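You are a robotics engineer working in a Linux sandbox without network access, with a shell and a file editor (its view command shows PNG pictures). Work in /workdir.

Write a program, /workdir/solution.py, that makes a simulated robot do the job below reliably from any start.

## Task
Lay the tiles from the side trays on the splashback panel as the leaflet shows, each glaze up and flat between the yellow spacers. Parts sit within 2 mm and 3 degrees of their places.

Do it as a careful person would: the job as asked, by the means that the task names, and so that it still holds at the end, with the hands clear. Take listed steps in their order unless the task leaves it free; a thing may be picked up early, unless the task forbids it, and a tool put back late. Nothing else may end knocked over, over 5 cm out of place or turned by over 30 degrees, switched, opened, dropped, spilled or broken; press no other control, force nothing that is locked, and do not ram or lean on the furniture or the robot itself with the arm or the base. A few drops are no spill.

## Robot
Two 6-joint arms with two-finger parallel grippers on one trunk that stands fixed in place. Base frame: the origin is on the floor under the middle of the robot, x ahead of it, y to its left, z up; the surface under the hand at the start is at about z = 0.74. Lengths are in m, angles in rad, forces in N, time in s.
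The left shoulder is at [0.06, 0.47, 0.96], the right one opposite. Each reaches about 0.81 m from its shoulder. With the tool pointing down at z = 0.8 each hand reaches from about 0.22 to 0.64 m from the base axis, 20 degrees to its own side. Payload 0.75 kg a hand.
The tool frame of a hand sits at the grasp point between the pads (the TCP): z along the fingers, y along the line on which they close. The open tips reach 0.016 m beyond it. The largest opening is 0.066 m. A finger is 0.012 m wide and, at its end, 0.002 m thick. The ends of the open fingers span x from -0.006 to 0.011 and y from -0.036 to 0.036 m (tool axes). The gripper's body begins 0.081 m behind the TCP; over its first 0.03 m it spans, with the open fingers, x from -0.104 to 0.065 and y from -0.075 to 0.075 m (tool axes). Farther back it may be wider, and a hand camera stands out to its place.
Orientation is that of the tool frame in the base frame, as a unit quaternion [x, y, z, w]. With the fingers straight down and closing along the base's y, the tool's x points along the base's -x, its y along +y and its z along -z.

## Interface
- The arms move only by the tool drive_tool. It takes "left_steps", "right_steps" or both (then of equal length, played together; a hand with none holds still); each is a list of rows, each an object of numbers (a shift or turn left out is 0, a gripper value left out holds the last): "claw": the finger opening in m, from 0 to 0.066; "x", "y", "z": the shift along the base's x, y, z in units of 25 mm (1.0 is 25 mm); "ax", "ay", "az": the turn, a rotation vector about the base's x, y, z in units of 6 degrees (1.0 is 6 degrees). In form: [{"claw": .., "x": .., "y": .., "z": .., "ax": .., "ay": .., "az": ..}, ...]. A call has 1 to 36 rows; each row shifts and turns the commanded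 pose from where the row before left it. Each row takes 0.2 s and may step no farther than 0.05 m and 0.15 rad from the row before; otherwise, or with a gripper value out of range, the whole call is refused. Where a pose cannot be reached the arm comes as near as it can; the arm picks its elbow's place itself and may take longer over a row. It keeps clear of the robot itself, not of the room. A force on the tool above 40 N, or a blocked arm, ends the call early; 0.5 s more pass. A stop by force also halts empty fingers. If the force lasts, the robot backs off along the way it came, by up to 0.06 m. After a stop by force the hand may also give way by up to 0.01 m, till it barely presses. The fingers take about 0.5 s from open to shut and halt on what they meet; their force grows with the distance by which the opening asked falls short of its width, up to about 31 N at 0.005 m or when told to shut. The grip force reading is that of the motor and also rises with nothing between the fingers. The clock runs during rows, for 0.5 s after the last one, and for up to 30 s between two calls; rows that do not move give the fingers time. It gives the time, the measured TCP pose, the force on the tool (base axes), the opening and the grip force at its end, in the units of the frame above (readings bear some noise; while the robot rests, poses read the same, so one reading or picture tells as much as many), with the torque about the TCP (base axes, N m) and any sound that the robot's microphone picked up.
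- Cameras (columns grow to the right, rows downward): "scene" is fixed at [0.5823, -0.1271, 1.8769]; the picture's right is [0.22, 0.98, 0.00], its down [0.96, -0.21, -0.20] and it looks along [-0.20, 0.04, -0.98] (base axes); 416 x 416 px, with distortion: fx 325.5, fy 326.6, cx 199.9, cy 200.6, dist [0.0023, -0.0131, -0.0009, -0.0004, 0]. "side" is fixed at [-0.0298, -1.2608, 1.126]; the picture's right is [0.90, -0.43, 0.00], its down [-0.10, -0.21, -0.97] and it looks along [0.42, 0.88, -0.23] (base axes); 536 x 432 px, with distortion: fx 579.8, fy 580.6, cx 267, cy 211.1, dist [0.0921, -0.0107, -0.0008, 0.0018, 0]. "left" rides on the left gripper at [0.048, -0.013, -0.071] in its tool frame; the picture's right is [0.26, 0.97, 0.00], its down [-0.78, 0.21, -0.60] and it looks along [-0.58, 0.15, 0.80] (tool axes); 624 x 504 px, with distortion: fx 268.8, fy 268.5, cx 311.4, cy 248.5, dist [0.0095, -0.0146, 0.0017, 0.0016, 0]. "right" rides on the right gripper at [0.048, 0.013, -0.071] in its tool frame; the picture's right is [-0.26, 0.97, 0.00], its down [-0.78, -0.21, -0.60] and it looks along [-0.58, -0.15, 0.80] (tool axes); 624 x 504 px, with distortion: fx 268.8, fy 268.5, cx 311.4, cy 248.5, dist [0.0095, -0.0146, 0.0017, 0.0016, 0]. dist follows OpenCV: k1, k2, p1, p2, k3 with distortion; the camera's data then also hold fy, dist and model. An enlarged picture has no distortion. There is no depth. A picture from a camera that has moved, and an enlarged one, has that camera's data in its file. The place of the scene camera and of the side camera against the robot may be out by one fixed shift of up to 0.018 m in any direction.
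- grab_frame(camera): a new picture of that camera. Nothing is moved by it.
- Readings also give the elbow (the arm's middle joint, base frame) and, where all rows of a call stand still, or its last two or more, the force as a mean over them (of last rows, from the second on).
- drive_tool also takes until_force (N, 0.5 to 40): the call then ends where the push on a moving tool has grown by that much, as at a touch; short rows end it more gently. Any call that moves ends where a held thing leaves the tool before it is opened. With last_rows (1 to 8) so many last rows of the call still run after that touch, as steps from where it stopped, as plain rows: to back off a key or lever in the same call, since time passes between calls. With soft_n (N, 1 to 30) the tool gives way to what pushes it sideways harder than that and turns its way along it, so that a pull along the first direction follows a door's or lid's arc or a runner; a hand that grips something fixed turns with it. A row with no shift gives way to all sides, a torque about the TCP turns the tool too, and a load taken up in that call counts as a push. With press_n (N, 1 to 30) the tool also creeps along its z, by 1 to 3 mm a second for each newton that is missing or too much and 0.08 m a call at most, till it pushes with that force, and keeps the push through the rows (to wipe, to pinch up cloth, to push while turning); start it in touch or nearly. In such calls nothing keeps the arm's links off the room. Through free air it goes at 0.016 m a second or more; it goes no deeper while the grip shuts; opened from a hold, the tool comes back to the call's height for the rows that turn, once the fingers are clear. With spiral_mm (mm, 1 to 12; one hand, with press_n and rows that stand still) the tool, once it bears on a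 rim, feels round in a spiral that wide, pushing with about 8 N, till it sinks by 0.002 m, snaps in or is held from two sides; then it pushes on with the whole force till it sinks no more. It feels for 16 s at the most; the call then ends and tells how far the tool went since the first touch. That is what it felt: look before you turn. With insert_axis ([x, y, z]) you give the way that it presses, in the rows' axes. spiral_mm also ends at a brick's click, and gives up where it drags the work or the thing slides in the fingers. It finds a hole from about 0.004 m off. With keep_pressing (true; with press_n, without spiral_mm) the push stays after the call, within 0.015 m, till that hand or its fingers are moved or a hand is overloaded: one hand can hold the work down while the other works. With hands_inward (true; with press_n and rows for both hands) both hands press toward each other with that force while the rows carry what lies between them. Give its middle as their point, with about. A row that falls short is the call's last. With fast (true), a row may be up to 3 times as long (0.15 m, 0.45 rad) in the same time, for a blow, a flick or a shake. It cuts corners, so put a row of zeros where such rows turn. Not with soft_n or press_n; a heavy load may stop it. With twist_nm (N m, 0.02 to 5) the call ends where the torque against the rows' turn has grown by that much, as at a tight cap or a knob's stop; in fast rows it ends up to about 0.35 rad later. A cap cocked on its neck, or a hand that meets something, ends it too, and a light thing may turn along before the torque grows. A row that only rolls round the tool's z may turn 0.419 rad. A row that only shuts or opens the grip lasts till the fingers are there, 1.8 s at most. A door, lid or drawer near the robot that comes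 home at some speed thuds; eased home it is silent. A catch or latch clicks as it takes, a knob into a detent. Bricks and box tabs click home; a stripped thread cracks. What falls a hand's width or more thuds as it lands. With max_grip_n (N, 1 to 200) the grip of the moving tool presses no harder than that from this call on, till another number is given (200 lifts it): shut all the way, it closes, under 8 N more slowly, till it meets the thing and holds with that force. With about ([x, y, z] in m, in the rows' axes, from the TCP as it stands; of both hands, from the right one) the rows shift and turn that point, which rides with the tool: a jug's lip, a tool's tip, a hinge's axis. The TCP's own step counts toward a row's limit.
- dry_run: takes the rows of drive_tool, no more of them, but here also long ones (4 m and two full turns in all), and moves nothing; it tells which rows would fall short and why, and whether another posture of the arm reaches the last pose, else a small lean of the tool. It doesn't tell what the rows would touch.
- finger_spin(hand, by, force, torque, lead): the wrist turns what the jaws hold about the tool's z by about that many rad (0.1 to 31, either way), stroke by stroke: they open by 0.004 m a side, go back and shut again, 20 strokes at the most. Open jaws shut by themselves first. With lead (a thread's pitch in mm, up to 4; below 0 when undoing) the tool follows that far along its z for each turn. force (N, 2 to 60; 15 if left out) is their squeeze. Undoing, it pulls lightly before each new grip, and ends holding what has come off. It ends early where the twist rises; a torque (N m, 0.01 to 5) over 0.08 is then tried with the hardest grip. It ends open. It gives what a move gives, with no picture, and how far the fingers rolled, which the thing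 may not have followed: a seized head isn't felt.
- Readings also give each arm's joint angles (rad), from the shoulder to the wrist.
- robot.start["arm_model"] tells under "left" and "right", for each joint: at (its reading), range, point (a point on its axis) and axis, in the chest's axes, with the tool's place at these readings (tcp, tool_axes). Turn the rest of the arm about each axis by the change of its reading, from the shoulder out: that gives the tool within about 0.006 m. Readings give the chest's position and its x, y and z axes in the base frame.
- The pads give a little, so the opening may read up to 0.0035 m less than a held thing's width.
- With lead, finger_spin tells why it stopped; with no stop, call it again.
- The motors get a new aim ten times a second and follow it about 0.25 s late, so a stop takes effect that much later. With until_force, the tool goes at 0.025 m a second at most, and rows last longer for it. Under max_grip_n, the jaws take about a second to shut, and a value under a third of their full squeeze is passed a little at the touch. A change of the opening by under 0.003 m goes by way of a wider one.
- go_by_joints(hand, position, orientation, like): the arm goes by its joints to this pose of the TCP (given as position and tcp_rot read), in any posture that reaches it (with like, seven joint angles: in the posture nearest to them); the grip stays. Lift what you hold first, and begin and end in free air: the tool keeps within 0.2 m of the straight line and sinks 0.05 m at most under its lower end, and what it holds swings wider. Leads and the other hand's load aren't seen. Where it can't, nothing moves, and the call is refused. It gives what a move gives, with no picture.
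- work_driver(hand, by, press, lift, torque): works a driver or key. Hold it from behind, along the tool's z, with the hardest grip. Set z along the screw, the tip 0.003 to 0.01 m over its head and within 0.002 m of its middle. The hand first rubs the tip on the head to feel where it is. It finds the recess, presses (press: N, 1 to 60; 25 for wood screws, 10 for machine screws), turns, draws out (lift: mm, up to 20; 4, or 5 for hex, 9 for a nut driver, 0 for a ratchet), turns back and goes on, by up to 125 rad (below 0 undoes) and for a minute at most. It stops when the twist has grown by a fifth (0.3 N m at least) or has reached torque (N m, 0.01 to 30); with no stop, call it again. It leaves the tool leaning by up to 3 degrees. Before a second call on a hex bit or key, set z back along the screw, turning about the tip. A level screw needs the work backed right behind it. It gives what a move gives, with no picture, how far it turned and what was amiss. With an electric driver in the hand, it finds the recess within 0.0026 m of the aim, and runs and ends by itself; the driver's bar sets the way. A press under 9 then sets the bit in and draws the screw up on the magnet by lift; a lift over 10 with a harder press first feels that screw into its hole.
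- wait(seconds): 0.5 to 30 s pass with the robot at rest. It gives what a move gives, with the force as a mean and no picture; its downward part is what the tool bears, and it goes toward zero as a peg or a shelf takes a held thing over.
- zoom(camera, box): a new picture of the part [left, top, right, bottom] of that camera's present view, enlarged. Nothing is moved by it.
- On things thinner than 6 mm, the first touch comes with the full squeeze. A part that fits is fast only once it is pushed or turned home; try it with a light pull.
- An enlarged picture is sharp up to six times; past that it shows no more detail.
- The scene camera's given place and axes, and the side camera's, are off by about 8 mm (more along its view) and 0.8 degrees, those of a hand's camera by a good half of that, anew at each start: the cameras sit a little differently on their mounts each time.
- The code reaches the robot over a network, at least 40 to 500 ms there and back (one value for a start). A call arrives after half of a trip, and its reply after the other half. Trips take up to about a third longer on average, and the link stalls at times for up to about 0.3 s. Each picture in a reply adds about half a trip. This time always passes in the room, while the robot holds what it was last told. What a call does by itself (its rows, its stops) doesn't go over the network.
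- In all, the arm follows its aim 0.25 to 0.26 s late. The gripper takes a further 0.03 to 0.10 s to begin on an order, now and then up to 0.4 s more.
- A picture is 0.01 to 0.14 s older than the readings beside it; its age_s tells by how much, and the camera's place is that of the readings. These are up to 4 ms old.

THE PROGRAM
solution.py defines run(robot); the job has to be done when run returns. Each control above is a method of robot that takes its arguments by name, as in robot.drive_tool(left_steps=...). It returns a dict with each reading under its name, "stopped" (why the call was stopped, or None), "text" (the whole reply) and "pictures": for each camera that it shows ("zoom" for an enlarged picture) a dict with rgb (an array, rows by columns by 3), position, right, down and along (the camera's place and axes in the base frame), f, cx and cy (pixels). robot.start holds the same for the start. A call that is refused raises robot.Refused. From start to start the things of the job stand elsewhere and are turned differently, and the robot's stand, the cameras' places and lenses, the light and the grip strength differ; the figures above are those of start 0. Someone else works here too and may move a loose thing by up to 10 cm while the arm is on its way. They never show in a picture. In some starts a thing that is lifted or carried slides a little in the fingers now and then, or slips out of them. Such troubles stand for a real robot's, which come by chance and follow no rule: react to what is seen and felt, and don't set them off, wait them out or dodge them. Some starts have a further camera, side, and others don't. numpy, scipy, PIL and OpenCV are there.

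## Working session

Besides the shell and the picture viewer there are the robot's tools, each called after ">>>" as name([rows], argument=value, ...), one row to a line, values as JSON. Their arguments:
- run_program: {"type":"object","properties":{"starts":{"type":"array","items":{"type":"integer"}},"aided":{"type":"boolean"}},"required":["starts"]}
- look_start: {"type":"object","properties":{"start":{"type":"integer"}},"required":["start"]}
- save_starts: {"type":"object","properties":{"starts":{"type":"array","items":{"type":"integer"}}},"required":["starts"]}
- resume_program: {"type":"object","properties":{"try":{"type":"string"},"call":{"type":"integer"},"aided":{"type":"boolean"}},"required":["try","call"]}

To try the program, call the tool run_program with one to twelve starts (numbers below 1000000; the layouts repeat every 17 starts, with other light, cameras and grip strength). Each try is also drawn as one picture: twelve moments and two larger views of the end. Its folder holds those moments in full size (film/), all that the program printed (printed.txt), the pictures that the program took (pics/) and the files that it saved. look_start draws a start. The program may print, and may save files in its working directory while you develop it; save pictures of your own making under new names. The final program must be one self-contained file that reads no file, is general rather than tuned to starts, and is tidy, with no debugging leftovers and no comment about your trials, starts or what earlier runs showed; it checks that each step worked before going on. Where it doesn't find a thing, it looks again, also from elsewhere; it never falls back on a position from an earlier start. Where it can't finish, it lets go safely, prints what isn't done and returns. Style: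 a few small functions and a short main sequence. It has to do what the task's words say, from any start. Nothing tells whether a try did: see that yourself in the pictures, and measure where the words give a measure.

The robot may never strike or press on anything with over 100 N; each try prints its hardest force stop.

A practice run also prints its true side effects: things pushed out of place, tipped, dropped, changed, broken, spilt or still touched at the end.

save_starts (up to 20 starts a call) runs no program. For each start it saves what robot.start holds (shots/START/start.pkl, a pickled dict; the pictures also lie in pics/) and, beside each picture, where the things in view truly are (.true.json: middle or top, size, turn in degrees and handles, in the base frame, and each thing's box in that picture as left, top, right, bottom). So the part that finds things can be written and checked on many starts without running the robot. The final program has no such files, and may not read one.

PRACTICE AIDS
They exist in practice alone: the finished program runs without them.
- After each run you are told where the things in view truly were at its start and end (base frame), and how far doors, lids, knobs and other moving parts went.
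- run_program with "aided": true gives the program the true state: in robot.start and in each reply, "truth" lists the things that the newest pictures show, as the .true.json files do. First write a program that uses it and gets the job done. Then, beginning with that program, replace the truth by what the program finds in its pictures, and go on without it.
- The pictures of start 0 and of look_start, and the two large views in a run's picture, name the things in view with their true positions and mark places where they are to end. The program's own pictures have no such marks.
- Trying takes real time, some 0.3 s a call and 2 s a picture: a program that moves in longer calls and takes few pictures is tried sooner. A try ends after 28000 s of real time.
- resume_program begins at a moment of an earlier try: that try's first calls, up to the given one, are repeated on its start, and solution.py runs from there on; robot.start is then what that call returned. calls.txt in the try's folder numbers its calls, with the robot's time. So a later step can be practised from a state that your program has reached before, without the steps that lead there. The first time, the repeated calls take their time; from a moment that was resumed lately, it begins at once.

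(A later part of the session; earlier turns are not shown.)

```bash
cd /workdir; cat src/a_base.py src/b_view.py src/c_panel.py src/d_tiles.py
```

```text
"""Lays the tiles of the two side trays on the splashback panel, row by row as the leaflet shows."""
import contextlib
import itertools

import cv2
import numpy as np
from scipy.spatial.transform import Rotation

MM = 0.001
DEG = np.pi / 180
TABLE_Z, TRAY_Z, BED_Z = 0.740, 0.744, 0.761
HALF, THICK, BEVEL, GLAZE = 24 * MM, 10 * MM, 1 * MM, 3 * MM
PITCH = 51.5 * MM
# A spacer's bar: half length, half width, half width of its ridge, height of shoulder and ridge.
BAR = np.array([10, 1.22, 0.35, 2.8, 5.0]) * MM
TIP_Z = 16 * MM
SPACERS = np.array([[i * PITCH, j * PITCH, 0] for i in range(4) for j in range(7)])


# ---------------------------------------------------------------- poses

def rot(v):
    return cv2.Rodrigues(np.asarray(v, float))[0]


def rvec(R):
    return Rotation.from_matrix(R).as_rotvec()


def pose(p=(0, 0, 0), R=np.eye(3)):
    T = np.eye(4)
    T[:3, :3], T[:3, 3] = R, p
    return T


def flat(x, y, z, yaw=0.0):
    return pose((x, y, z), rot([0, 0, yaw]))


def inv(T):
    return pose(-T[:3, :3].T @ T[:3, 3], T[:3, :3].T)


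def apply(T, X):
    return np.asarray(X) @ T[:3, :3].T + T[:3, 3]


def twist(T):
    return np.r_[T[:3, 3], rvec(T[:3, :3])]


def untwist(v):
    return pose(v[:3], rot(v[3:]))


def raised(T, dz):
    return pose((0, 0, dz)) @ T


def yaw_of(T):
    return np.arctan2(T[1, 0] - T[0, 1], T[0, 0] + T[1, 1])


def norm(v):
    return np.linalg.norm(v, axis=-1)


# ---------------------------------------------------------------- pictures

class View:
    """A picture with its lens; T is the camera's place as given with it."""

    def __init__(self, pic):
        self.rgb = pic["rgb"].astype(np.float32)
        self.size = np.array(self.rgb.shape[1::-1])
        self.f = np.array([pic["f"], pic.get("fy", pic["f"])])
        self.c = np.array([pic["cx"], pic["cy"]])
        self.dist = pic.get("dist")
        u, _, vt = np.linalg.svd(np.c_[pic["right"], pic["down"], pic["along"]])
        self.T = pose(pic["position"], u @ vt)
        self.yellow = (self.rgb[..., 0] + self.rgb[..., 1]) / 2 - self.rgb[..., 2]
        self.tones = np.dstack([self.rgb.mean(2), 2.5 * (self.rgb[..., 0] - self.rgb[..., 2])])
        self.hidden = np.zeros(self.rgb.shape[:2], np.float32)
        self.spacer_mask = cv2.dilate(self.yellow_mask().astype(np.float32), np.ones((7, 7)))

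    def px(self, T, X):
        """Pixels of the points X of a thing whose pose in the camera's frame is T."""
        C = apply(T, X)
        p = C[..., :2] / np.maximum(C[..., 2:], 2 * MM)
        if self.dist is not None:
            k1, k2, p1, p2, k3 = self.dist
            x, y = np.clip(p[..., 0], -2, 2), np.clip(p[..., 1], -2, 2)
            r = np.minimum(x * x + y * y, 2.5)
            p = p * (1 + r * (k1 + r * (k2 + r * k3)))[..., None] + np.stack(
                [2 * p1 * x * y + p2 * (r + 2 * x * x), p1 * (r + 2 * y * y) + 2 * p2 * x * y], -1)
        return p * self.f + self.c

    def on_plane(self, T, uv, z):
        """Where the rays of these pixels meet the level z of a thing at T."""
        C = inv(T)
        ray = np.c_[(uv - self.c) / self.f, np.ones(len(uv))] @ C[:3, :3].T
        return C[:3, 3] + ray * ((z - C[2, 3]) / np.minimum(ray[:, 2], -0.02))[:, None]

    def sees(self, uv, margin=3):
        inside = ((uv > margin) & (uv < self.size - 1 - margin)).all(-1)
        return inside & (sample(self.hidden, uv) < 0.01)

    def yellow_mask(self):
        grey = np.percentile(self.yellow, 30)
        red, green = self.rgb[..., 0], self.rgb[..., 1]
        return (self.yellow - grey > 25 + 0.22 * green) & (red > 0.85 * green) & (red < 1.5 * green)


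def sample(img, uv):
    """The picture's values at pixels uv of any shape."""
    pts = np.clip(uv, -1e4, 1e4).reshape(-1, 2).astype(np.float32)
    count = len(pts)
    pts = np.pad(pts, ((0, 1024 - count % 1024), (0, 0))).reshape(-1, 1024, 2)
    out = cv2.remap(img, pts, None, cv2.INTER_LINEAR, borderMode=cv2.BORDER_REPLICATE)
    return out.reshape((-1,) + img.shape[2:])[:count].reshape(uv.shape[:-1] + img.shape[2:])


def depth_inside(poly, uv):
    """How far the pixels lie inside a convex polygon (below 0 outside)."""
    d = np.roll(poly, -1, 0) - poly
    n = np.c_[-d[:, 1], d[:, 0]] / np.maximum(norm(d), 1e-9)[:, None]
    return ((uv[:, None] - poly) * n).sum(-1).min(1)


def hull_of(uv):
    return cv2.convexHull(uv.astype(np.float32), returnPoints=False)[:, 0]


def edge_points(view, T, segments, spacing):
    """Points along 3D segments, their segment numbers, and the picture's normals there."""
    segments = np.asarray(segments).reshape(-1, 2, 3)
    ends = view.px(T, segments)
    d = ends[:, 1] - ends[:, 0]
    count = np.minimum(norm(d) // spacing, 60).astype(int)
    k = np.repeat(np.arange(len(segments)), count)
    t = (np.arange(len(k)) - np.repeat(np.cumsum(count) - count, count) + 0.7) / (count[k] + 0.4)
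    X = segments[k, 0] + t[:, None] * (segments[k, 1] - segments[k, 0])
    return X, k, np.c_[d[k, 1], -d[k, 0]] / np.maximum(norm(d[k]), 1e-9)[:, None]


def slopes(img, uv, n, reach, along=1.5):
    """Offsets along the normals, and the picture's slope at each of them."""
    s = np.arange(-reach - 1.5, reach + 1.6, 0.5)
    pts = uv[:, None] + s[:, None] * n[:, None]
    side = along * np.c_[-n[:, 1], n[:, 0]][:, None]
    profile = (sample(img, pts) + sample(img, pts + side) + sample(img, pts - side)) / 3
    return s[2:-2], profile[:, 4:] - profile[:, :-4]


def peaks(s, strength):
    """Offset and height of the best peak in each row, with a preference for the nearer."""
    mid = strength[:, 1:-1]
    top = (mid >= strength[:, :-2]) & (mid > strength[:, 2:])
    i = (mid * top * (1 - 0.5 * (s[1:-1] / s[-1]) ** 2)).argmax(1)
    row = np.arange(len(i))
    a, b, c = (strength[row, i + k] for k in range(3))
    shift = 0.25 * (a - c) / np.minimum(a - 2 * b + c, -1e-6)
    return s[i + 1] + np.clip(shift, -0.25, 0.25), b * top[row, i]


def jacobian(view, T, X, n):
    """How the points X move along the picture's normals n as their thing shifts and turns."""
    uv = view.px(T, X)
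    return np.stack([((view.px(T @ untwist(e), X) - uv) * n).sum(1) / 1e-5 for e in np.eye(6) * 1e-5], 1)


def align(view, T, X, n, goal, weight, scale, prior, sigma):
    """Shifts the pose till the points X fall on their goals, measured along n; returns pose and misses."""
    for _ in range(5):
        miss, J = ((goal - view.px(T, X)) * n).sum(1), jacobian(view, T, X, n)
        w = weight / (1 + (miss / scale) ** 2) ** 2 / (2 * np.maximum(scale, 1.0)) ** 2
        H = (J.T * w) @ J + np.diag(1 / sigma ** 2)
        T = T @ untwist(np.linalg.solve(H, J.T @ (w * miss) + twist(inv(T) @ prior) / sigma ** 2))
    return T, ((goal - view.px(T, X)) * n).sum(1)


def spread(shift, turn):
    return np.r_[np.ones(3) * shift * MM, np.ones(3) * turn * DEG]


# ---------------------------------------------------------------- the panel

def cell_pose(cell):
    """A laid tile's place in the panel's frame; rows count from the near edge, columns from the right."""
    return pose(((cell[0] + 0.5) * PITCH, (cell[1] + 0.5) * PITCH, 0))


def spacer_bars():
    length, width, ridge, shoulder, height = BAR
    bar = np.array([[a * length, b * w, z] for w, z in ((width, 0), (width, shoulder), (ridge, height))
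                    for a in (-1, 1) for b in (-1, 1)])
    return bar, bar[:, [1, 0, 2]]


def behind_tiles(T, X, tiles, margin=0.8 * MM):
    """Which of the points X a tile hides from the camera; T and the tiles' poses share a frame."""
    hidden = np.zeros(len(X), bool)
    low, high = np.array([-HALF, -HALF, 0]) - margin, np.array([HALF, HALF, THICK]) + margin
    for tile in tiles:
        P, eye = apply(inv(tile), X), inv(T @ tile)[:3, 3]
        d = eye - P
        d[abs(d) < 1e-9] = 1e-9
        a, b = (low - P) / d, (high - P) / d
        enter, leave = np.minimum(a, b).max(1), np.maximum(a, b).min(1)
        hidden |= (leave > np.maximum(enter, 0)) & (enter < 1)
    return hidden


def spacer_outline(view, T, tiles, origin):
    """Visible points on the spacers' outlines, with normals and spacer numbers."""
    parts = [(np.zeros((0, 3)), np.zeros((0, 2)), np.zeros(0, int))]
    centres = view.px(T, SPACERS - origin)
    near = (apply(T, SPACERS - origin)[:, 2] > 0.025) & (abs(centres - view.size / 2) < view.size / 2 + 30).all(1)
    for number in np.flatnonzero(near):
        bars = [bar + SPACERS[number] - origin for bar in spacer_bars()]
        uvs = [view.px(T, bar) for bar in bars]
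        hulls = [hull_of(uv) for uv in uvs]
        for a, b in ((0, 1), (1, 0)):
            pairs = [(i, j) for i, j in zip(hulls[a], np.roll(hulls[a], -1)) if max(i, j) > 3]
            X, _, n = edge_points(view, T, bars[a][np.array(pairs)], 3.0)
            keep = depth_inside(uvs[b][hulls[b]], view.px(T, X)) < -2.5
            parts.append((X[keep], n[keep], np.full(keep.sum(), number)))
    X, n, number = (np.concatenate(part) for part in zip(*parts))
    keep = view.sees(view.px(T, X)) & ~behind_tiles(T, X, [pose(-origin) @ tile for tile in tiles])
    return X[keep], n[keep], number[keep]


def spacer_marks(view, T, tiles, origin, reach):
    """Points on the spacers' outlines with their normals, the edges found for them, weights and spacer numbers."""
    X, n, number = spacer_outline(view, T, tiles, origin)
    uv = view.px(T, X)
    s, slope = slopes(view.yellow, uv, n, reach, 1.0)
    offset, height = peaks(s, -slope)
    return X, n, uv + offset[:, None] * n, np.clip((height - 12) / 25, 0, 1), number


def joint_marks(view, T, laid, tiles, origin, reach):
    """The same for the edges of the nearest laid tiles, which weigh less for the play that tiles have."""
    marks = []
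    for tile in sorted(laid, key=lambda tile: norm(tile[:3, 3] - origin - [0.02, 0, 0]))[:8]:
        others = [inv(tile) @ other for other in tiles if 0 < norm(other[:3, 3] - tile[:3, 3]) < 0.15]
        edges = tile_edges(view, T @ pose(-origin) @ tile, others, reach)
        if edges is not None:
            X, n, (offset, strength) = apply(tile, edges[0]) - origin, edges[1], peaks(*edges[2:])
            marks.append((X, n, view.px(T, X) + offset[:, None] * n, strength ** 2 / 4, np.full(len(X), -1)))
    return marks


def fit_panel(view, T, laid, others, origin):
    """Refines the panel's pose in the camera's frame; returns it and the share of edges that were found."""
    T = prior = T @ pose(origin)
    tiles = list(laid) + list(others)
    for reach in (18, 9, 4, 2.5, 2):
        marks = [spacer_marks(view, T, tiles, origin, reach)]
        if reach < 9 or len(marks[0][0]) < 20:
            marks += joint_marks(view, T, laid, tiles, origin, min(reach + 3, 9))
        X, n, goal, weight, number = (np.concatenate(part) for part in zip(*marks))
        scale = np.where(number < 0, 2.5, max(reach / 2.5, 0.7))
        T, miss = align(view, T, X, n, goal, weight, scale, prior, spread(10, 1.2))
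    spacers = ((abs(miss) < 1.2) & (weight > 0.2))[number >= 0]
    joints = ((abs(miss) < 3) & (weight > 0.02))[number < 0]
    shares = [found.mean() for found, least in ((spacers, 20), (joints, 60)) if len(found) > least]
    view.shares = np.array(shares + [(number >= 0).sum()])  #DBG
    return T @ pose(-origin), np.mean(shares or 0)


def yellow_blobs(view, T):
    """Middles of the spacer-sized yellow patches, in the frame of a level thing at T."""
    mask = cv2.morphologyEx(view.yellow_mask().astype(np.uint8), cv2.MORPH_CLOSE, np.ones((3, 3)))
    _, _, stats, middles = cv2.connectedComponentsWithStats(mask)
    X = view.on_plane(T, middles[1:], 3 * MM)
    extent = stats[1:, 2:4].max(1) * apply(T, X)[:, 2] / view.f[0]
    keep = (extent > 2.5 * MM) & (extent < 40 * MM) & (stats[1:, 4] >= 4)
    return X[keep], middles[1:][keep]


def find_panel(view):
    """The panel's pose in the base frame, from the spacers in a picture of the scene camera; or None."""
    blobs = yellow_blobs(view, inv(view.T) @ pose((0, 0, BED_Z)))[0] @ [1, 1j, 0]
    steps = (blobs[:, None] - blobs).ravel()
    steps = steps[abs(abs(steps) - PITCH) < 5 * MM]
    if len(steps) < 20:
        return None
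    grid = SPACERS @ [1, 1j, 0]
    turned = grid * np.exp(1j * np.angle((steps ** 4).sum()) / 4)
    origins = (blobs[:, None] - turned).ravel()
    gaps = abs(origins[:, None, None] + turned[:, None] - blobs)
    best = gaps[np.minimum(gaps.min(2), 12 * MM).sum(1).argmin()]
    found = best.min(1) < 8 * MM
    rows, columns = found.reshape(4, 7).sum(1), found.reshape(4, 7).sum(0)
    if found.sum() < 16 or min(rows[0], rows[-1]) < 2 or min(columns[0], columns[-1]) < 1:
        return None
    a, b = grid[found], blobs[best.argmin(1)[found]]
    yaw = np.angle(((b - b.mean()) * np.conj(a - a.mean())).sum())
    origin = b.mean() - a.mean() * np.exp(1j * yaw)
    return flat(origin.real, origin.imag, BED_Z, yaw)


def pair_spacers(view, T, uv, tops):
    """Refines the pose by pairing each yellow patch with the nearest spacer."""
    prior = T
    for gate in np.array([22, 16, 10, 7]) * MM:
        gaps = norm(view.on_plane(T, uv, 3 * MM)[:, None] - tops)
        keep = gaps.min(1) < gate
        X, n = np.repeat(tops[gaps.argmin(1)[keep]], 2, 0), np.tile(np.eye(2), (keep.sum(), 1))
        scale = 0.4 * gate * view.f[0] / norm(T[:3, 3])
        T, _ = align(view, T, X, n, np.repeat(uv[keep], 2, 0), 40.0, scale, prior, spread(10, 3))
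    return T


def match_spacers(view, T, tiles, origin, limit):
    """Coarse pose of the panel, up to limit from T: the one that leaves fewest spacers and yellow patches unpaired."""
    uv, tops, tries = yellow_blobs(view, T)[1], SPACERS + [0, 0, 3 * MM], [(np.inf, T)]
    steps = np.arange(-(limit // 0.015), limit // 0.015 + 1) * 0.015
    for x, y in itertools.product(steps, repeat=2) if len(uv) else ():
        P = pair_spacers(view, T @ pose(origin + [x, y, 0]), uv, tops - origin) @ pose(-origin)
        gaps = np.minimum(norm(view.on_plane(P, uv, 3 * MM)[:, None] - tops), 10 * MM)
        shown = view.sees(view.px(P, tops), 8) & ~behind_tiles(P, tops + [0, 0, 2 * MM], tiles, 0)
        moved = norm(apply(P, origin) - apply(T, origin))
        if moved < 1.3 * limit:
            tries.append((gaps.min(1).sum() + (gaps.min(0) - 4 * MM)[shown].clip(0).sum() + 0.1 * moved, P))
    return min(tries, key=lambda t: t[0])[1]


# ---------------------------------------------------------------- tiles

def ring(half, z):
    return np.array([[1, 1, 0], [-1, 1, 0], [-1, -1, 0], [1, -1, 0]]) * half + [0, 0, z]


BODY = np.r_[ring(HALF, 0), ring(HALF, THICK - BEVEL), ring(HALF - BEVEL, THICK)]
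OVER = pose((0, 0, THICK), rot([np.pi, 0, 0]))
TOP_EDGE, FOOT_EDGE, GLAZE_EDGE = range(3)


def tile_outline(view, T, others=()):
    """Visible points on a tile's outline and on the lower border of its glaze, with normals, kinds and edge numbers."""
    hull = hull_of(view.px(T, BODY))
    pairs = np.c_[hull, np.roll(hull, -1)]
    segments = np.where((pairs.min(1) < 4)[:, None, None], np.minimum(BODY, [1, 1, THICK - GLAZE])[pairs], BODY[pairs])
    glaze, eye = ring(HALF, THICK - GLAZE), inv(T)[:3, 3]
    kinds = [FOOT_EDGE if pair.min() < 4 and eye[2] > 0 else TOP_EDGE for pair in pairs]
    for a, b in zip(np.roll(glaze, -1, 0), glaze):
        if eye @ ((a + b) * [1, 1, 0]) / (2 * HALF) > HALF + 0.06 * norm(eye):
            segments = np.r_[segments, [[a, b]]]
            kinds.append(GLAZE_EDGE)
    X, k, n = edge_points(view, T, segments, 4.0)
    kind, uv = np.array(kinds)[k], view.px(T, X)
    away = np.where((kind == GLAZE_EDGE)[:, None], view.px(T, X - [0, 0, MM]) - uv, n)
    n = n * np.sign((away * n).sum(1))[:, None]
    keep = view.sees(uv) & ~behind_tiles(T, X, others, -0.3 * MM)
    keep &= (kind == TOP_EDGE) | (sample(view.spacer_mask, uv) == 0)
    return X[keep], n[keep], kind[keep], k[keep]


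def tile_edges(view, T, others, reach):
    """Outline points, normals, offsets along them and how much each offset looks like that edge (0 to 1)."""
    X, n, kind, edge = tile_outline(view, T, others)
    if len(X) < 25:
        return None
    s, slope = slopes(view.tones, view.px(T, X), n, reach)
    order = np.arange(len(X))
    near = (edge[:, None] == edge) & (abs(order[:, None] - order) <= 3)
    slope = np.tensordot(near / near.sum(1, keepdims=True), slope, 1)
    strength = np.maximum(np.choose(kind[:, None], [norm(slope), -slope[..., 1], slope[..., 1]]), 0)
    return X, n, s, strength ** 1.5 / (strength ** 1.5 + 14 ** 1.5)


def search_tile(view, T, others, sigma, reach):
    """The pose near T on which most edges agree, out of many that are drawn through a few of them and then improved."""
    edges = tile_edges(view, T, others, reach)
    if edges is None:
        return T
    X, n, s, strength = edges
    J, dice, points = jacobian(view, T, X, n) * sigma, np.random.default_rng(0), np.arange(len(X))
    strength = strength * ((strength >= np.roll(strength, 1, 1)) & (strength > np.roll(strength, -1, 1)))
    odds, moves = np.cumsum(strength ** 3 + 1e-9, 1), [np.zeros((1, 6))]
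    for count in (2, 3, 4, 5, 6, 8):
        rows = dice.integers(len(X), size=(400, count))
        offsets = s[(odds[rows] < dice.random(rows.shape + (1,)) * odds[rows, -1:]).sum(2)]
        Jt = J[rows].transpose(0, 2, 1)
        moves.append(np.linalg.solve(Jt @ J[rows] + np.eye(6), Jt @ offsets[..., None])[..., 0])
    moves = np.concatenate(moves)
    for width, keep in ((8, 500), (6, 200), (4, 60), (3, 20), (2, 1)):
        steps = np.arange(-width, width + 1)
        windows = np.lib.stride_tricks.sliding_window_view(np.pad(strength, ((0, 0), (width, width))), len(steps), 1)
        windows = windows * (1 - 0.7 * (steps / width) ** 2)
        columns = np.clip(np.rint((moves @ J.T - s[0]) * 2).astype(int), 0, len(s) - 1)
        weights = windows.max(2)[points, columns]
        best = np.argsort(0.012 * (moves ** 2).sum(1) - weights.mean(1))[:keep]
        offsets = (s + steps[windows.argmax(2)] / 2)[points, columns[best]]
        Jt = J.T * weights[best, None] ** 2 / width
        moves = np.linalg.solve(Jt @ J + np.eye(6), Jt @ offsets[..., None])[..., 0]
    return T @ untwist(moves[0] * sigma)


def fit_tile(view, T, others=(), sigma=spread(3, 2), reach=28, face_down=False):
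    """Refines a tile's pose in the camera's frame; returns it and the share of its edges that were found."""
    if face_down:
        T, share = fit_tile(view, T @ OVER, [OVER @ other for other in others], sigma, reach)
        return T @ OVER, share
    prior, T = T, search_tile(view, T, others, sigma, reach)
    for reach in (4, 2.5, 2):
        edges = tile_edges(view, T, others, reach)
        if edges is None:
            return prior, 0.0
        X, n, s, strength = edges
        offset, weight = peaks(s, strength)
        goal = view.px(T, X) + offset[:, None] * n
        T, miss = align(view, T, X, n, goal, weight ** 2, reach / 2.5, prior, sigma)
    return T, ((abs(miss) < 1.2) & (weight > 0.25)).mean()


def square_scores(image, known, step):
    """For a picture from above: how well each pixel fits as the middle of a tile's top, and at which turn."""
    size, half = len(image), HALF / step
    smooth = cv2.GaussianBlur(image, (0, 0), 0.8)
    gx, gy = cv2.Sobel(smooth, -1, 1, 0), cv2.Sobel(smooth, -1, 0, 1)
    level = 12 + 0.25 * cv2.blur(smooth.max(2), (5, 5))
    length, middle = int(1.7 * half) | 1, ((size - 1) / 2,) * 2
    best, turns = np.zeros((2, size, size), np.float32)
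    for degrees in range(0, 90, 3):
        c, s = np.cos(degrees * DEG), np.sin(degrees * DEG)
        across = [np.abs(g).max(2) / 4 for g in (float(c) * gx + float(s) * gy, float(c) * gy - float(s) * gx)]
        turn = cv2.getRotationMatrix2D(middle, degrees, 1)
        seen = cv2.warpAffine(known, turn, (size, size))
        sides, insides = [], []
        for axis, box in enumerate([(1, length), (length, 1)]):
            edge = np.maximum(across[axis] - 2 * across[1 - axis], 0)
            edge = cv2.warpAffine(edge / (edge + 0.4 * level), turn, (size, size)) * seen
            line = (cv2.blur(edge, box) + 0.02) / (cv2.blur(seen, box) + 0.1)
            sides += [np.roll(line, sign * round(half), 1 - axis) for sign in (-1, 1)]
            insides.append(cv2.blur(edge, (length - 4, length - 4)))
        score = np.prod(sides, 0) ** 0.25 - 1.5 * np.maximum(*insides)
        score = cv2.warpAffine(score, turn, (size, size), flags=cv2.WARP_INVERSE_MAP | cv2.INTER_LINEAR)
        turns[score > best] = degrees * DEG
        best = np.maximum(best, score)
    return best, turns


def find_squares(view, T, radius, least=0.3, step=MM):
    """Poses of the level tiles that lie within the radius of a place T, in that place's frame, the clearest first."""
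    count = round((radius + 1.5 * HALF) / step)
    y, x = np.mgrid[-count:count + 1, -count:count + 1] * step
    X = np.stack([x, y, np.full_like(x, THICK)], -1)
    uv = view.px(T, X)
    known = cv2.erode((view.sees(uv) & (apply(T, X)[..., 2] > 0.02)).astype(np.float32), np.ones((3, 3)))
    score, turns = square_scores(sample(view.rgb, uv), known, step)
    score[np.hypot(x, y) > radius] = 0
    found = []
    while score.max() > least:
        at = np.unravel_index(score.argmax(), score.shape)
        found.append((flat(x[at], y[at], 0, turns[at]), score[at]))
        score[np.hypot(x - x[at], y - y[at]) < 1.6 * HALF] = 0
    return found


def hunt_tile(view, guess, others, tilts, face_down):
    """The tile near a level guess that fits best, trying these tilts; returns its pose and the share of edges found."""
    slants = {(0, 0)} | {(tilt * x, tilt * y) for tilt in tilts for x, y in ((1, 0), (-1, 0), (0, 1), (0, -1))}
    tries = []
    for slant, z in itertools.product(np.array(sorted(slants)), (-5 * MM, 5 * MM) if tilts else (-7 * MM, 0, 7 * MM)):
        plane = guess @ pose((0, 0, z + HALF * np.sin(norm(slant))), rot([*slant, 0]))
        tries += [(score, plane @ flat(*T[:3, 3], (yaw_of(T) + np.pi / 4) % (np.pi / 2) - np.pi / 4))
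                  for T, score in find_squares(view, plane, 0.03, 0.15, 1.5 * MM)[:1]]
    starts = [guess] + [T for _, T in sorted(tries, key=lambda t: -t[0])[:6]]
    sigma = spread(4, 5 if tilts else 3)
    fitted = [fit_tile(view, T, [inv(T) @ other for other in others], sigma, 18, face_down) for T in starts]
    return max(fitted, key=lambda f: f[1] - 0.05 * norm(f[0][:3, 3] - guess[:3, 3]) / 0.02)


def glaze_of(view, T):
    """The median colour of what shows of a tile's top."""
    grid = np.linspace(-0.8, 0.8, 9) * HALF
    uv = view.px(T, [[x, y, THICK] for x in grid for y in grid])
    seen = view.sees(uv)
    return np.median(sample(view.rgb, uv[seen] if seen.any() else uv), 0) + 1
```

```bash
cd /workdir; cat src/e_arm.py src/f_site.py src/g_plan.py
```

```text
# ---------------------------------------------------------------- the arms

SHOULDER = np.array([0.06, 0.47, 0.96])
UPPER_ARM, FOREARM, HAND = 0.3059, 0.300, 0.1997
# Joints: waist, upper arm from the vertical, elbow's bend, forearm's roll, wrist's bend, tool's roll.
LOWEST = np.array([-1.7, -0.9, 0.15, -1.7, 0.3, -2.9])
HIGHEST = np.array([1.7, 1.408, 2.6, 1.7, 2.15, 2.9])
SLACK, BACK_OFF = np.array([[1.5, 19, 3, 3, 3, 3], [4, 21, 9, 9, 9, 9]]) * 1e-3
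SAG = np.array([0, 0.024, 0, 0, 0, 0])
CLOSE_VIEW, FINGER_VIEW = [104, 0, 520, 336], [156, 90, 468, 342]


class Trouble(Exception):
    """A step did not work out."""


class ForceStop(Trouble):
    """The arm stopped on its force reading, which the joints' friction alone can raise that far."""


def tool_turn(yaw, lean):
    """Fingers down, closing across the direction yaw and leaning out along it."""
    return rot([0, 0, yaw]) @ rot([0, np.pi - lean, 0])


def finger_lines(width):
    """The outlines of both fingers as the hand's camera sees them, in the tool frame."""
    line = np.array([[12.3, 19.3, -24], [4.3, 1.5, 16], [4.3, 0, 16], [-5.7, 0, 16], [-23.1, 4.8, -34]]) * MM
    line[:, 1] += width / 2 + 0.1 * MM
    return line[::-1], line * [1, -1, 1]


def fit_fingers(views, widths, T):
    """The tool's pose in the camera's frame, from pictures of the fingers, and the share of edges found."""
    def outline(view, width):
        lines = [np.stack([line[:-1], line[1:]], 1) for line in finger_lines(width)]
        X, _, n = edge_points(view, T, lines, 4.0)
        return X[X[:, 2] > -5 * MM], n[X[:, 2] > -5 * MM]

    steps = np.arange(-18, 18.1, 1.5) * MM
    shifts, score = np.array(list(itertools.product(steps, repeat=3))), 0
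    for view, width in zip(views, widths):
        X, n = (part[::3] for part in outline(view, width))
        light = np.minimum(cv2.GaussianBlur(view.rgb[..., 1], (0, 0), 2), np.percentile(view.rgb[..., 1], 50))
        uv = view.px(T, X + shifts[:, None])
        score = score + (sample(light, uv + 5 * n) - sample(light, uv - 5 * n)).mean(1)
    T = prior = T @ pose(shifts[score.argmax()])
    for reach in (12, 6, 3, 2):
        parts = []
        for view, width in zip(views, widths):
            X, n = outline(view, width)
            uv = view.px(T, X)
            offset, height = peaks(*slopes(view.rgb[..., 1], uv, n, reach))
            parts.append((X, n, uv + offset[:, None] * n, np.clip((height - 8) / 25, 0, 1) * view.sees(uv)))
        X, n, goal, weight = (np.concatenate(part) for part in zip(*parts))
        T, miss = align(views[0], T, X, n, goal, weight, max(reach / 2.5, 0.8), prior, spread(5, 1))
    return T, ((abs(miss) < 1) & (weight > 0.1)).mean()


class Arm:
    """One arm. Its joints come to rest short of their aims, and its camera tells where they really put the tool."""

    def __init__(self, robot, name):
        self.robot, self.name, self.side = robot, name, 1 if name == "left" else -1
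        self.shoulder = SHOULDER * [1, self.side, 1]
        self.reading = robot.start
        self.mount = inv(self.read_pose()) @ View(robot.start["pictures"][name]).T
        self.aim, self.way, self.pressed, self.parked = self.q - SAG / 2, np.ones(6), 0.0, False
        self.errors, self.bearings, self.fixes, self.recent = np.zeros(9), [], [], []
        self.tile, self.held, self.least_bend = None, None, 0.0

    def read_pose(self):
        turn = Rotation.from_quat(self.reading[self.name + "_tcp_rot"]).as_matrix()
        return pose(self.reading[self.name + "_position"], turn)

    @property
    def q(self):
        return self.inverse(self.read_pose())

    @property
    def width(self):
        return self.reading[self.name + "_width"]

    def forward(self, q):
        """The tool's pose at these joint angles, and how it moves with each of them."""
        R, p, joints = np.eye(3), self.shoulder, []
        for angle, axis, length in zip(q, (2, 1, 1, 2, 1, 2), (0, UPPER_ARM, FOREARM, 0, HAND, 0)):
            joints.append((R[:, axis], p))
            R = R @ rot(np.eye(3)[axis] * angle)
            p = p + R[:, 2] * length
        axes, points = np.array(joints).transpose(1, 0, 2)
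        return pose(p, R), np.c_[np.cross(axes, p - points), axes].T

    def inverse(self, T):
        """Joint angles for a pose; out of reach, those of the arm stretched toward it."""
        x, y, z = T[:3, 3] - HAND * T[:3, 2] - self.shoulder
        cosine = (x * x + y * y + z * z - UPPER_ARM ** 2 - FOREARM ** 2) / (2 * UPPER_ARM * FOREARM)
        waist, bend = np.arctan2(y, x), np.arccos(np.clip(cosine, -1, 1))
        upper = np.arctan2(np.hypot(x, y), z) - np.arctan2(FOREARM * np.sin(bend), UPPER_ARM + FOREARM * np.cos(bend))
        M = (rot([0, 0, waist]) @ rot([0, upper + bend, 0])).T @ T[:3, :3]
        return np.array([waist, upper, bend, np.arctan2(M[1, 2], M[0, 2]), np.arccos(np.clip(M[2, 2], -1, 1)),
                         np.arctan2(M[2, 1], -M[2, 0])])

    def solve(self, T):
        """The joint angles that will be read when the tool really is at T."""
        return self.inverse(pose(-self.errors[6:]) @ T) - self.errors[:6]

    def true_pose(self):
        return pose(self.errors[6:]) @ self.forward(self.q + self.errors[:6])[0]

    def room(self, T):
        """How far the joints stay from their limits at T; below 0 if it is out of reach."""
        q = self.solve(T)
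        return min((q - LOWEST).min(), (HIGHEST - q).min())

    def tune(self, around):
        """Fits joint offsets and a shift to the places where the tool was seen, above all those near these angles."""
        sigma = np.r_[0.02, 0.03, 0.03, 0.05, 0.05, 0.05, np.ones(3) * 10 * MM]
        for _ in range(3):
            H, g = np.diag(1 / sigma ** 2), -self.errors / sigma ** 2
            for i, (q, seen) in enumerate(self.recent + self.fixes):
                T, J = self.forward(q + self.errors[:6])
                J = np.c_[J, np.eye(6, 3)]
                miss = np.r_[seen[:3, 3] - T[:3, 3] - self.errors[6:], rvec(seen[:3, :3] @ T[:3, :3].T)]
                w = 1 / (spread(5, 1.5) * ((0.04 if i < len(self.recent) else 0.5) + norm(q - around))) ** 2
                H, g = H + (J.T * w) @ J, g + J.T @ (w * miss)
            self.errors = self.errors + np.linalg.solve(H, g)

    def learn(self, thing, seen):
        """Takes in that a thing of known pose shows at the pose 'seen' in the camera's frame."""
        self.recent.append((self.q, thing @ inv(seen) @ inv(self.mount)))
        self.tune(self.q)

    def forget(self):
        """Drops all that was learnt since the first bearings."""
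        self.fixes, self.recent = list(self.bearings), []
        self.tune(self.q)

    def drive(self, aims, claw=None, **options):
        """Moves through these joint angles, one row or more for each."""
        rows, last, self.parked = [], self.forward(self.aim)[0], False
        for aim in np.clip(aims, LOWEST - 0.1, HIGHEST + 0.008):
            T = self.forward(aim)[0]
            step = np.r_[(T[:3, 3] - last[:3, 3]) / 0.025, rvec(T[:3, :3] @ last[:3, :3].T) / (6 * DEG)]
            count = int(max(norm(step[:3]) / 1.9, norm(step[3:]) / 1.4)) + 1
            row = dict(zip(("x", "y", "z", "ax", "ay", "az"), (step / count).tolist()))
            rows += [row if claw is None else dict(row, claw=float(claw))] * count
            last, self.aim = T, aim
        for first in range(0, len(rows), 36):
            self.reading = self.robot.drive_tool(**{self.name + "_steps": rows[first:first + 36]}, **options)
            why = self.reading["stopped"]
            if why:
                self.aim = self.q - SAG / 2
                if "force" not in why:
                    raise Trouble(why)
                self.least_bend = max(self.least_bend, min(self.q[2] + 0.12, 0.85))
                raise ForceStop(why)

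    def park(self):
        """Goes up and aside, out of the way of the other arm and of the scene camera."""
        if not self.parked:
            self.lift(np.clip(0.83 - self.true_pose()[2, 3], 0.01, 0.09))
            self.travel(pose((0.22, 0.74 * self.side, 1.0), tool_turn(45 * DEG * self.side, 0)))
            self.parked = True

    def holds(self):
        return 0.043 < self.width < 0.0495 and self.reading[self.name + "_gripper_force"] > 8

    def route(self, start, goal):
        """Poses from start to goal, the wrist on a straight line and the tool no lower than that between its ends."""
        turn = rvec(goal[:3, :3] @ start[:3, :3].T)
        a, b = (apply(T, [0, 0, -HAND]) for T in (start, goal))
        count = int(max(norm(goal[:3, 3] - start[:3, 3]) / 0.035, norm(b - a) / 0.035, norm(turn) / 0.12)) + 1
        path = []
        for t in np.linspace(0, 1, count + 1)[1:]:
            T = pose(a + t * (b - a), rot(t * turn) @ start[:3, :3]) @ pose((0, 0, HAND))
            T[2, 3] = start[2, 3] + t * (goal[2, 3] - start[2, 3])
            path.append(T)
        return path

    def aim_at(self, q, way):
        """What to ask for so that the joints, moving that way, come to rest at q."""
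        return q - SAG + way * SLACK

    def absorb(self, q, in_air):
        """Allows from now on for half of what the arm rests off q; near the work, for no more than a light push."""
        aim, wanted, seen = self.forward(self.aim)[0], self.forward(q)[0], self.read_pose()
        shift = (seen - wanted)[:3, 3] / 2
        if not in_air:
            shift[2] = min(shift[2], 4 * MM - self.pressed)
        self.pressed = 0.0 if in_air else self.pressed + shift[2]
        self.aim = self.inverse(pose(aim[:3, 3] + shift, rot(rvec(seen[:3, :3] @ wanted[:3, :3].T) / 2) @ aim[:3, :3]))

    def descend(self, goal, rise, lead=(), claw=None):
        """Comes down to the goal, each joint taking up its slack from the same side each time; returns the miss."""
        q, above = self.solve(goal), self.solve(raised(goal, rise))
        self.way = np.where(abs(q - above) > 0.08 * rise, np.sign(q - above), self.way)
        back = self.aim_at(above, 0) - self.way * BACK_OFF
        down = [self.aim_at(above + t * (q - above), self.way) for t in (0, 0.5, 1, 1, 1)]
        if not lead:
            back = np.where((above - self.q) * self.way > 0, down[0], back)
        self.drive([*lead, back, back, (back + down[0]) / 2, *down], claw)
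        LAGS.append((self.name, len(lead), q, self.way, self.aim, self.q, rise, self.width, self.reading[self.name + "_force"]))  #DBG
        self.absorb(q, in_air=len(lead) > 0)
        return (self.true_pose() - goal)[:3, 3]

    def settle(self, goal, tries=1, rise=7 * MM):
        """Comes down to the goal, and does so again while the joints stick short of it or slide past it."""
        for _ in range(tries):
            try:
                miss = self.descend(goal, rise)
            except ForceStop:
                say("FORCE STOP", self.reading["stopped"], self.q)  #DBG
                miss = self.descend(goal, rise)
            if abs(miss).max() < 1.3 * MM:
                return

    def travel(self, goal, claw=None):
        """Goes across to a pose above the work."""
        hub = pose((0.42, 0.32 * self.side, 0.9), tool_turn(0, 0))
        above = raised(goal, 5 * MM)
        path = self.route(self.true_pose(), above)
        if min(map(self.room, path[:-1] or path)) < -0.03:
            path = self.route(self.true_pose(), hub) + self.route(hub, above)
        start = [self.solve(T) for T in path]
        for fix in self.recent[-1:]:
            self.fixes = [old for old in self.fixes if norm(old[0] - fix[0]) > 0.2] + [fix]
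        self.recent = []
        self.tune(self.solve(goal))
        change = self.solve(above) - start[-1]
        lead = [self.aim_at(q + change * (i + 1) / len(start), -np.eye(6)[1]) for i, q in enumerate(start)]
        self.descend(goal, 5 * MM, lead, claw)

    def lift(self, height):
        """Goes straight up."""
        path = [self.solve(raised(self.true_pose(), z)) for z in (0, min(height, 8 * MM), min(height, 20 * MM), height)]
        way = np.where(abs(path[-1] - path[0]) > 0.08 * height, np.sign(path[-1] - path[0]), self.way)
        self.drive([self.aim_at(q, way) for q in path])

    def grip(self, claw, **options):
        self.drive([self.aim] * 2, claw, **options)

    def look(self, box=CLOSE_VIEW):
        """A picture of the hand's camera, with the fingers masked and the camera where it is believed to be."""
        reply = self.robot.zoom(camera=self.name, box=box) if box else self.robot.grab_frame(camera=self.name)
        view = View(reply["pictures"]["zoom" if box else self.name])
        view.T = self.true_pose() @ self.mount
        for line in finger_lines(self.width):
            uv = view.px(inv(self.mount), line)
            uv[[0, -1]] += 4 * (uv[[0, -1]] - uv[[1, -2]])
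            cv2.fillPoly(view.hidden, [uv.round().astype(np.int32)], 1)
        view.hidden = cv2.dilate(view.hidden, np.ones((9, 9)))
        return view

    def calibrate(self):
        """Finds how the camera sits on the hand from the outlines of the fingers; tells whether that worked."""
        views, widths = [], []
        for claw in (0.03, 0.06):
            self.drive([self.aim] * 4, claw)
            views.append(self.look(FINGER_VIEW))
            views[-1].hidden[:] = 0
            widths.append(self.width)
        T, share = fit_fingers(views, widths, inv(self.mount))
        if share > 0.7:
            self.mount = inv(T)
        return share > 0.7


# ---------------------------------------------------------------- the site

FROM_AFAR, FROM_NEAR, IN_HAND = range(3)
BARE = "bare"


def in_square(T, X, margin=0.0):
    return abs(apply(inv(T), X)[..., :2]).max(-1) < HALF + margin


def apart(a, b):
    return norm(a[:2, 3] - b[:2, 3])


def colour_from_afar(glaze, neutral):
    """What a tile seems to be from the colour of its top over that of the table; neutral is white's blue over red."""
    if glaze[2] < 0.88 * neutral * glaze[0]:
        return BARE
    return "blue" if glaze[2] > 1.25 * glaze[0] else "white" if glaze.mean() > 1.35 else "black"


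class Tile:
    """A tile not yet laid. One that is stray has left its place in the tray, and is examined before it is gripped."""

    def __init__(self, place, colour, stray=False):
        self.place, self.shown, self.colour, self.known = place, place, colour, FROM_AFAR
        self.stray, self.examined, self.failed = stray, False, []

    @property
    def face_down(self):
        return self.colour == BARE


class Site:
    """What is known of the panel and the tiles."""

    def __init__(self, robot):
        self.robot, self.panel, self.loose, self.shown = robot, None, [], {}
        self.laid = {(r, c) for r in range(5) for c in range(8) if r > 2 or c > 5}
        self.colours, self.fresh, self.patience = {}, False, 30

    def laid_poses(self):
        return [cell_pose(cell) for cell in self.laid]

    def obstacles(self, but=None):
        return [self.panel @ T for T in self.laid_poses()] + [t.place for t in self.loose if t is not but]

    def over_panel(self, X, margin=0.0):
        middle = np.array([2.5, 4]) * PITCH
        return (abs(apply(inv(self.panel), X)[..., :2] - middle) < middle + 0.015 + margin).all(-1)

    def overview(self, middle, radius):
        """An enlarged picture of the scene camera around a point."""
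        whole = View(self.robot.start["pictures"]["scene"])
        half = min(whole.f[0] * radius / apply(inv(whole.T), middle)[2], whole.size.min() / 2)
        uv = np.clip(whole.px(inv(whole.T), middle), half, whole.size - half)
        box = [int(a) for a in np.r_[uv - half, uv + half]]
        return View(self.robot.zoom(camera="scene", box=box)["pictures"]["zoom"])

    def locate_panel(self):
        windows = (0.52, -0.03, 0.27), (0.5, -0.06, 0.21), (0.52, 0, 0.36), (0.5, 0.1, 0.25), (0.5, -0.2, 0.25)
        for x, y, radius in windows:
            self.panel = find_panel(self.overview([x, y, BED_Z], radius))
            if self.panel is not None:
                return
        raise Trouble("the panel was not found")

    def squares(self, view, middle, radius):
        """Score, place and relative colour of the tiles that a picture shows around a point of the table."""
        found, base, table = [], inv(view.T), np.median(view.rgb.reshape(-1, 3), 0).mean()
        for place, score in find_squares(view, base @ middle, radius, step=1.5 * MM):
            place = middle @ place
            above = view.on_plane(base, view.px(base @ place, [[0, 0, THICK]]), BED_Z + THICK)[0]
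            if self.over_panel(above):
                place[:3, 3] = above - [0, 0, THICK]
            if view.sees(view.px(base @ place, ring(HALF, THICK))).all():
                found.append((score, place, glaze_of(view, base @ place) / table))
        rec("survey", view, found=list(found))  #DBG
        return found

    def all_tiles(self):
        """The tiles that the scene camera shows on the panel and around it, laid or not."""
        middle, found, tiles = apply(self.panel, [2 * PITCH, 4 * PITCH, 0]), [], []
        for x, y, radius in ((*middle[:2], 0.29), (0.54, middle[1] - 0.43, 0.31), (0.5, middle[1] + 0.41, 0.27)):
            found += self.squares(self.overview([x, y, TRAY_Z], radius), flat(x, y, TRAY_Z), radius)
        neutral = np.median([glaze[2] / glaze[0] for *_, glaze in found] or 1)
        for score, place, glaze in sorted(found, key=lambda f: -f[0]):
            if all(apart(place, tile.place) > 0.03 for tile in tiles):
                tiles.append(Tile(place, colour_from_afar(glaze, neutral)))
                tiles[-1].glaze, tiles[-1].score = glaze, score  #DBG
        return tiles

    def cell_under(self, place):
        """The cell that a tile seems to fill, if any."""
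        T = inv(self.panel) @ place
        cell = tuple(int(i) for i in T[:2, 3] // PITCH)
        square = abs(np.sin(2 * yaw_of(T))) < 0.15 and apart(T, cell_pose(cell)) < 6 * MM
        return cell if square and 0 <= cell[0] < 5 and 0 <= cell[1] < 8 else None

    def survey(self):
        """Lists the loose tiles anew, keeping what was learnt of those that have not moved."""
        tiles, before, first = self.all_tiles(), self.loose, not self.shown
        self.shown = {self.cell_under(t.place): t.colour for t in tiles}
        self.loose = [t for t in tiles if self.cell_under(t.place) not in self.laid]
        moved = []
        for tile in [] if first else self.loose:
            old = next((old for old in before if apart(tile.place, old.shown) < 8 * MM), None)
            tile.stray = old is None or old.stray or abs(np.sin(2 * yaw_of(inv(old.shown) @ tile.place))) > 0.25
            if old is None:
                moved.append(tile)
            else:
                tile.colour, tile.known, tile.failed = old.colour, old.known, old.failed
                before.remove(old)
        if len(moved) == len(before) == 1 and not (moved[0].face_down or before[0].face_down):
            moved[0].colour, moved[0].known = before[0].colour, min(before[0].known, FROM_NEAR)
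        self.fresh = True
        say("survey", len(self.loose), " ".join("%s%s(%.2f %.2f %.2f)" % (t.colour[:3], "*%.3f,%.3f" % tuple(t.place[:2, 3]) * int(t.stray), t.score, t.glaze.mean(), t.glaze[2] / t.glaze[0]) for t in self.loose if first or t.stray), "unshown", [c for c in self.laid if c not in self.shown])  #DBG

    def open_cells(self):
        return [cell for cell in self.colours if cell not in self.laid]

    def enter(self, tile, cell):
        self.loose.remove(tile)
        self.laid.add(cell)

    def tiles_for(self, colour):
        """The loose tiles of a colour or, failing those, the ones whose colour is hidden or may have been mistaken."""
        needed, found = [self.colours[cell] for cell in self.open_cells()], [t.colour for t in self.loose]
        doubtful = [t for t in self.loose if t.known < IN_HAND and found.count(t.colour) > needed.count(t.colour)]
        return ([t for t in self.loose if t.colour == colour] or [t for t in self.loose if t.face_down]
                or [t for t in doubtful if t.known == FROM_AFAR] or doubtful)

    def free_spot(self, but=None, gap=0.058, across=(0, -0.04, 0.04, -0.08, 0.08)):
        """A place on the table in front of the panel, clear of the loose tiles."""
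        spots = [flat(apply(self.panel, [0, 4 * PITCH, 0])[0] - gap, y, TABLE_Z) for y in across]
        return max(spots, key=lambda T: min([0.075] + [apart(T, t.place) for t in self.loose if t is not but]))

    def turning_pose(self, tile, side):
        """A tile just above a free spot, tipped so far past upright that it will fall onto its other face."""
        spot = self.free_spot(tile, 0.125, side * np.array([0.05, 0.09, 0]))
        return spot @ flat(0, 0, 0.055, side * 66 * DEG) @ pose(R=rot([0, 108 * DEG, 0]))


# ---------------------------------------------------------------- planning

GRIP_DEPTH, CARRY_Z = 5 * MM, BED_Z + 28 * MM
GRIPPER_BODY = [[x, k * half, -0.081] for x, half in ((0.065, 0.075), (-0.104, 0.03)) for k in (-1, 0, 1)]


def grip_pose(lean, back):
    """The tool in a tile's frame: the fingertips just below its top, and back from its middle by so much."""
    R = tool_turn(0, lean)
    lowest, pinch = R @ [4.3 * MM, 0, TIP_Z], R @ [(-0.7 + 5 * min(1, lean / (25 * DEG))) * MM, 0, TIP_Z]
    return pose((-back - pinch[0], 0, THICK - GRIP_DEPTH - lowest[2]), R)


def grip_depth(grip):
    return THICK - apply(grip, [[4.3 * MM, 0, TIP_Z], [-5.7 * MM, 0, TIP_Z]])[:, 2].min()


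# Each grip with what it costs: the more the tool leans and the farther back it holds, the farther the tile reaches.
GRIPS = [(abs(lean - 18) / 10 + (max(lean - 36, 0) / 8) ** 2 + abs(back) / 6, grip_pose(lean * DEG, back * MM))
         for lean in (0, 8, 14, 18, 22, 26, 30, 34, 38, 42, 45, 48) for back in (0, 7, 13, -13)]
GRIPS.sort(key=lambda grip: grip[0])


def hover_over(place, grip):
    return raised(place @ grip @ pose((0, 0, -0.025)), 0.025)


def carry_rise(place):
    """How far a tile has to rise to clear the panel."""
    return max(CARRY_Z - apply(place, ring(HALF, 0))[:, 2].min(), 0.02)


def tipped(place, roll):
    """A tile tipped sideways about its lower edge, which brings the wrist nearer to the shoulder."""
    edge = pose((0, -np.sign(roll) * HALF, 0))
    return place @ edge @ pose(R=rot([roll, 0, 0])) @ inv(edge)


def fits(site, arm, T, spare=0.0):
    """Whether the arm reaches a pose near the work and so much beyond it, with the gripper's body clear of the work."""
    out = (T[:3, 3] - arm.shoulder) * [1, 1, 0]
    if min(arm.room(pose(spare * out / norm(out)) @ T), arm.room(raised(T, 0.04))) < 0:
        return False
    body = apply(T, GRIPPER_BODY)
    return (body[:, 2] > np.where(site.over_panel(body), BED_Z, TRAY_Z) + THICK + 4 * MM).all()


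def least_roll(site, arm, goal, grip, most, spare=0.0):
    """The least that a tile has to be tipped at the goal for the arm to reach it, or None."""
    rolls = -arm.side * np.arange(0, most + DEG, 2 * DEG)
    return next((roll for roll in rolls if fits(site, arm, tipped(goal, roll) @ grip, spare)), None)


def crowding(site, tile, place, grip):
    """How far the panel or other tiles reach into the room that the fingers need beside a tile, in mm."""
    x, beside = apply(grip, [0, 0, TIP_Z])[0], np.arange(1, 13)
    X = apply(place, [[[x + dx * MM, side * (HALF + d * MM), THICK - GRIP_DEPTH]
                       for dx in (-9, 0, 9) for side in (-1, 1)] for d in beside])
    blocked = site.over_panel(X) & (X[..., 2] < BED_Z)
    for other in site.obstacles(tile):
        if apart(other, place) < 0.09:
            blocked |= in_square(other, X) & (apply(inv(other), X)[..., 2] < THICK - MM)
    return (13 - beside[blocked.any(1)]).max(initial=0)


def strain(arm, T):
    """What a pose costs for a nearly straight elbow, which makes the arm inexact and its force reading high."""
    bend = arm.solve(T)[2]
    return 15 * max(0.72 - bend, 0) + 40 * max(arm.least_bend - bend, 0)


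def pick_cost(site, arm, tile, place, grip):
    """What it costs to grip a tile from this side; a side from which that has failed costs more."""
    yaw = yaw_of(place)
    if abs(yaw) > 2.3 or not fits(site, arm, place @ grip, 9 * MM) or arm.room(hover_over(place, grip)) <= 0:
        return np.inf
    cost = strain(arm, place @ grip) + 0.4 * abs(yaw) + 1.5 * crowding(site, tile, place, grip) + 10 * abs(place[2, 1])
    return cost + 8 * sum(abs(np.cos(yaw - failed)) > 0.7 for failed in tile.failed)


def best_move(site, arm, tile, goal):
    """The cheapest way for one arm to take a tile to the goal: cost, the tile's pose as gripped, and the grip."""
    best = np.inf, None, None
    for cost, grip in GRIPS:
        roll = least_roll(site, arm, raised(goal, 3 * MM), grip, 6 * DEG, 9 * MM) if cost < best[0] else None
        if roll is None:
            continue
        end = raised(tipped(goal, roll) @ grip, carry_rise(goal))
        cost += abs(roll) / (2 * DEG) + strain(arm, tipped(goal, roll) @ grip)
        for quarter in range(4):
            place = tile.place @ flat(0, 0, 0, quarter * np.pi / 2)
            total, start = cost + pick_cost(site, arm, tile, place, grip), raised(place @ grip, carry_rise(place))
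            if total < best[0] and min(map(arm.room, arm.route(start, end))) > 0:
                best = total, place, grip
    return best


def next_move(site, arms, cell, colour):
    """Chooses arm, tile and grip, and tells whether the tile can go straight on or has to be set down on the way."""
    goal, spot, options = site.panel @ cell_pose(cell), site.free_spot(), []
    onward = min(best_move(site, arm, Tile(spot, colour), goal)[0] for arm in arms)
    in_the_way = [t for t in site.loose if site.over_panel(t.place[:3, 3], 0.01)]
    wanted = site.tiles_for(colour)
    blockers = [t for t in in_the_way if in_square(goal, t.place[:3, 3], 0.03)]
    for tile in blockers or [t for t in in_the_way if len(t.failed) < 5] or wanted:
        urge = 12 * tile.stray + 6 * min(norm(tile.place[:2, 3] - arm.shoulder[:2]) for arm in arms)
        moves = []
        if tile in wanted or tile.face_down:
            moves += [(arm, site.turning_pose(tile, arm.side) if tile.face_down else goal, 0) for arm in arms]
        if apart(tile.place, spot) > 0.1 or tile.known < IN_HAND or tile.failed or tile in in_the_way:
            moves += [(arm, spot, min(onward, 20) + 5) for arm in arms]
        for arm, target, extra in moves:
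            cost, place, grip = best_move(site, arm, tile, target)
            options.append((cost + extra - urge, arm, tile, place, grip, target is not spot))
    cost, *move = min(options, key=lambda option: option[0], default=[np.inf])
    if cost == np.inf:
        raise Trouble("no %s tile can be brought to its place" % colour)
    return move
```

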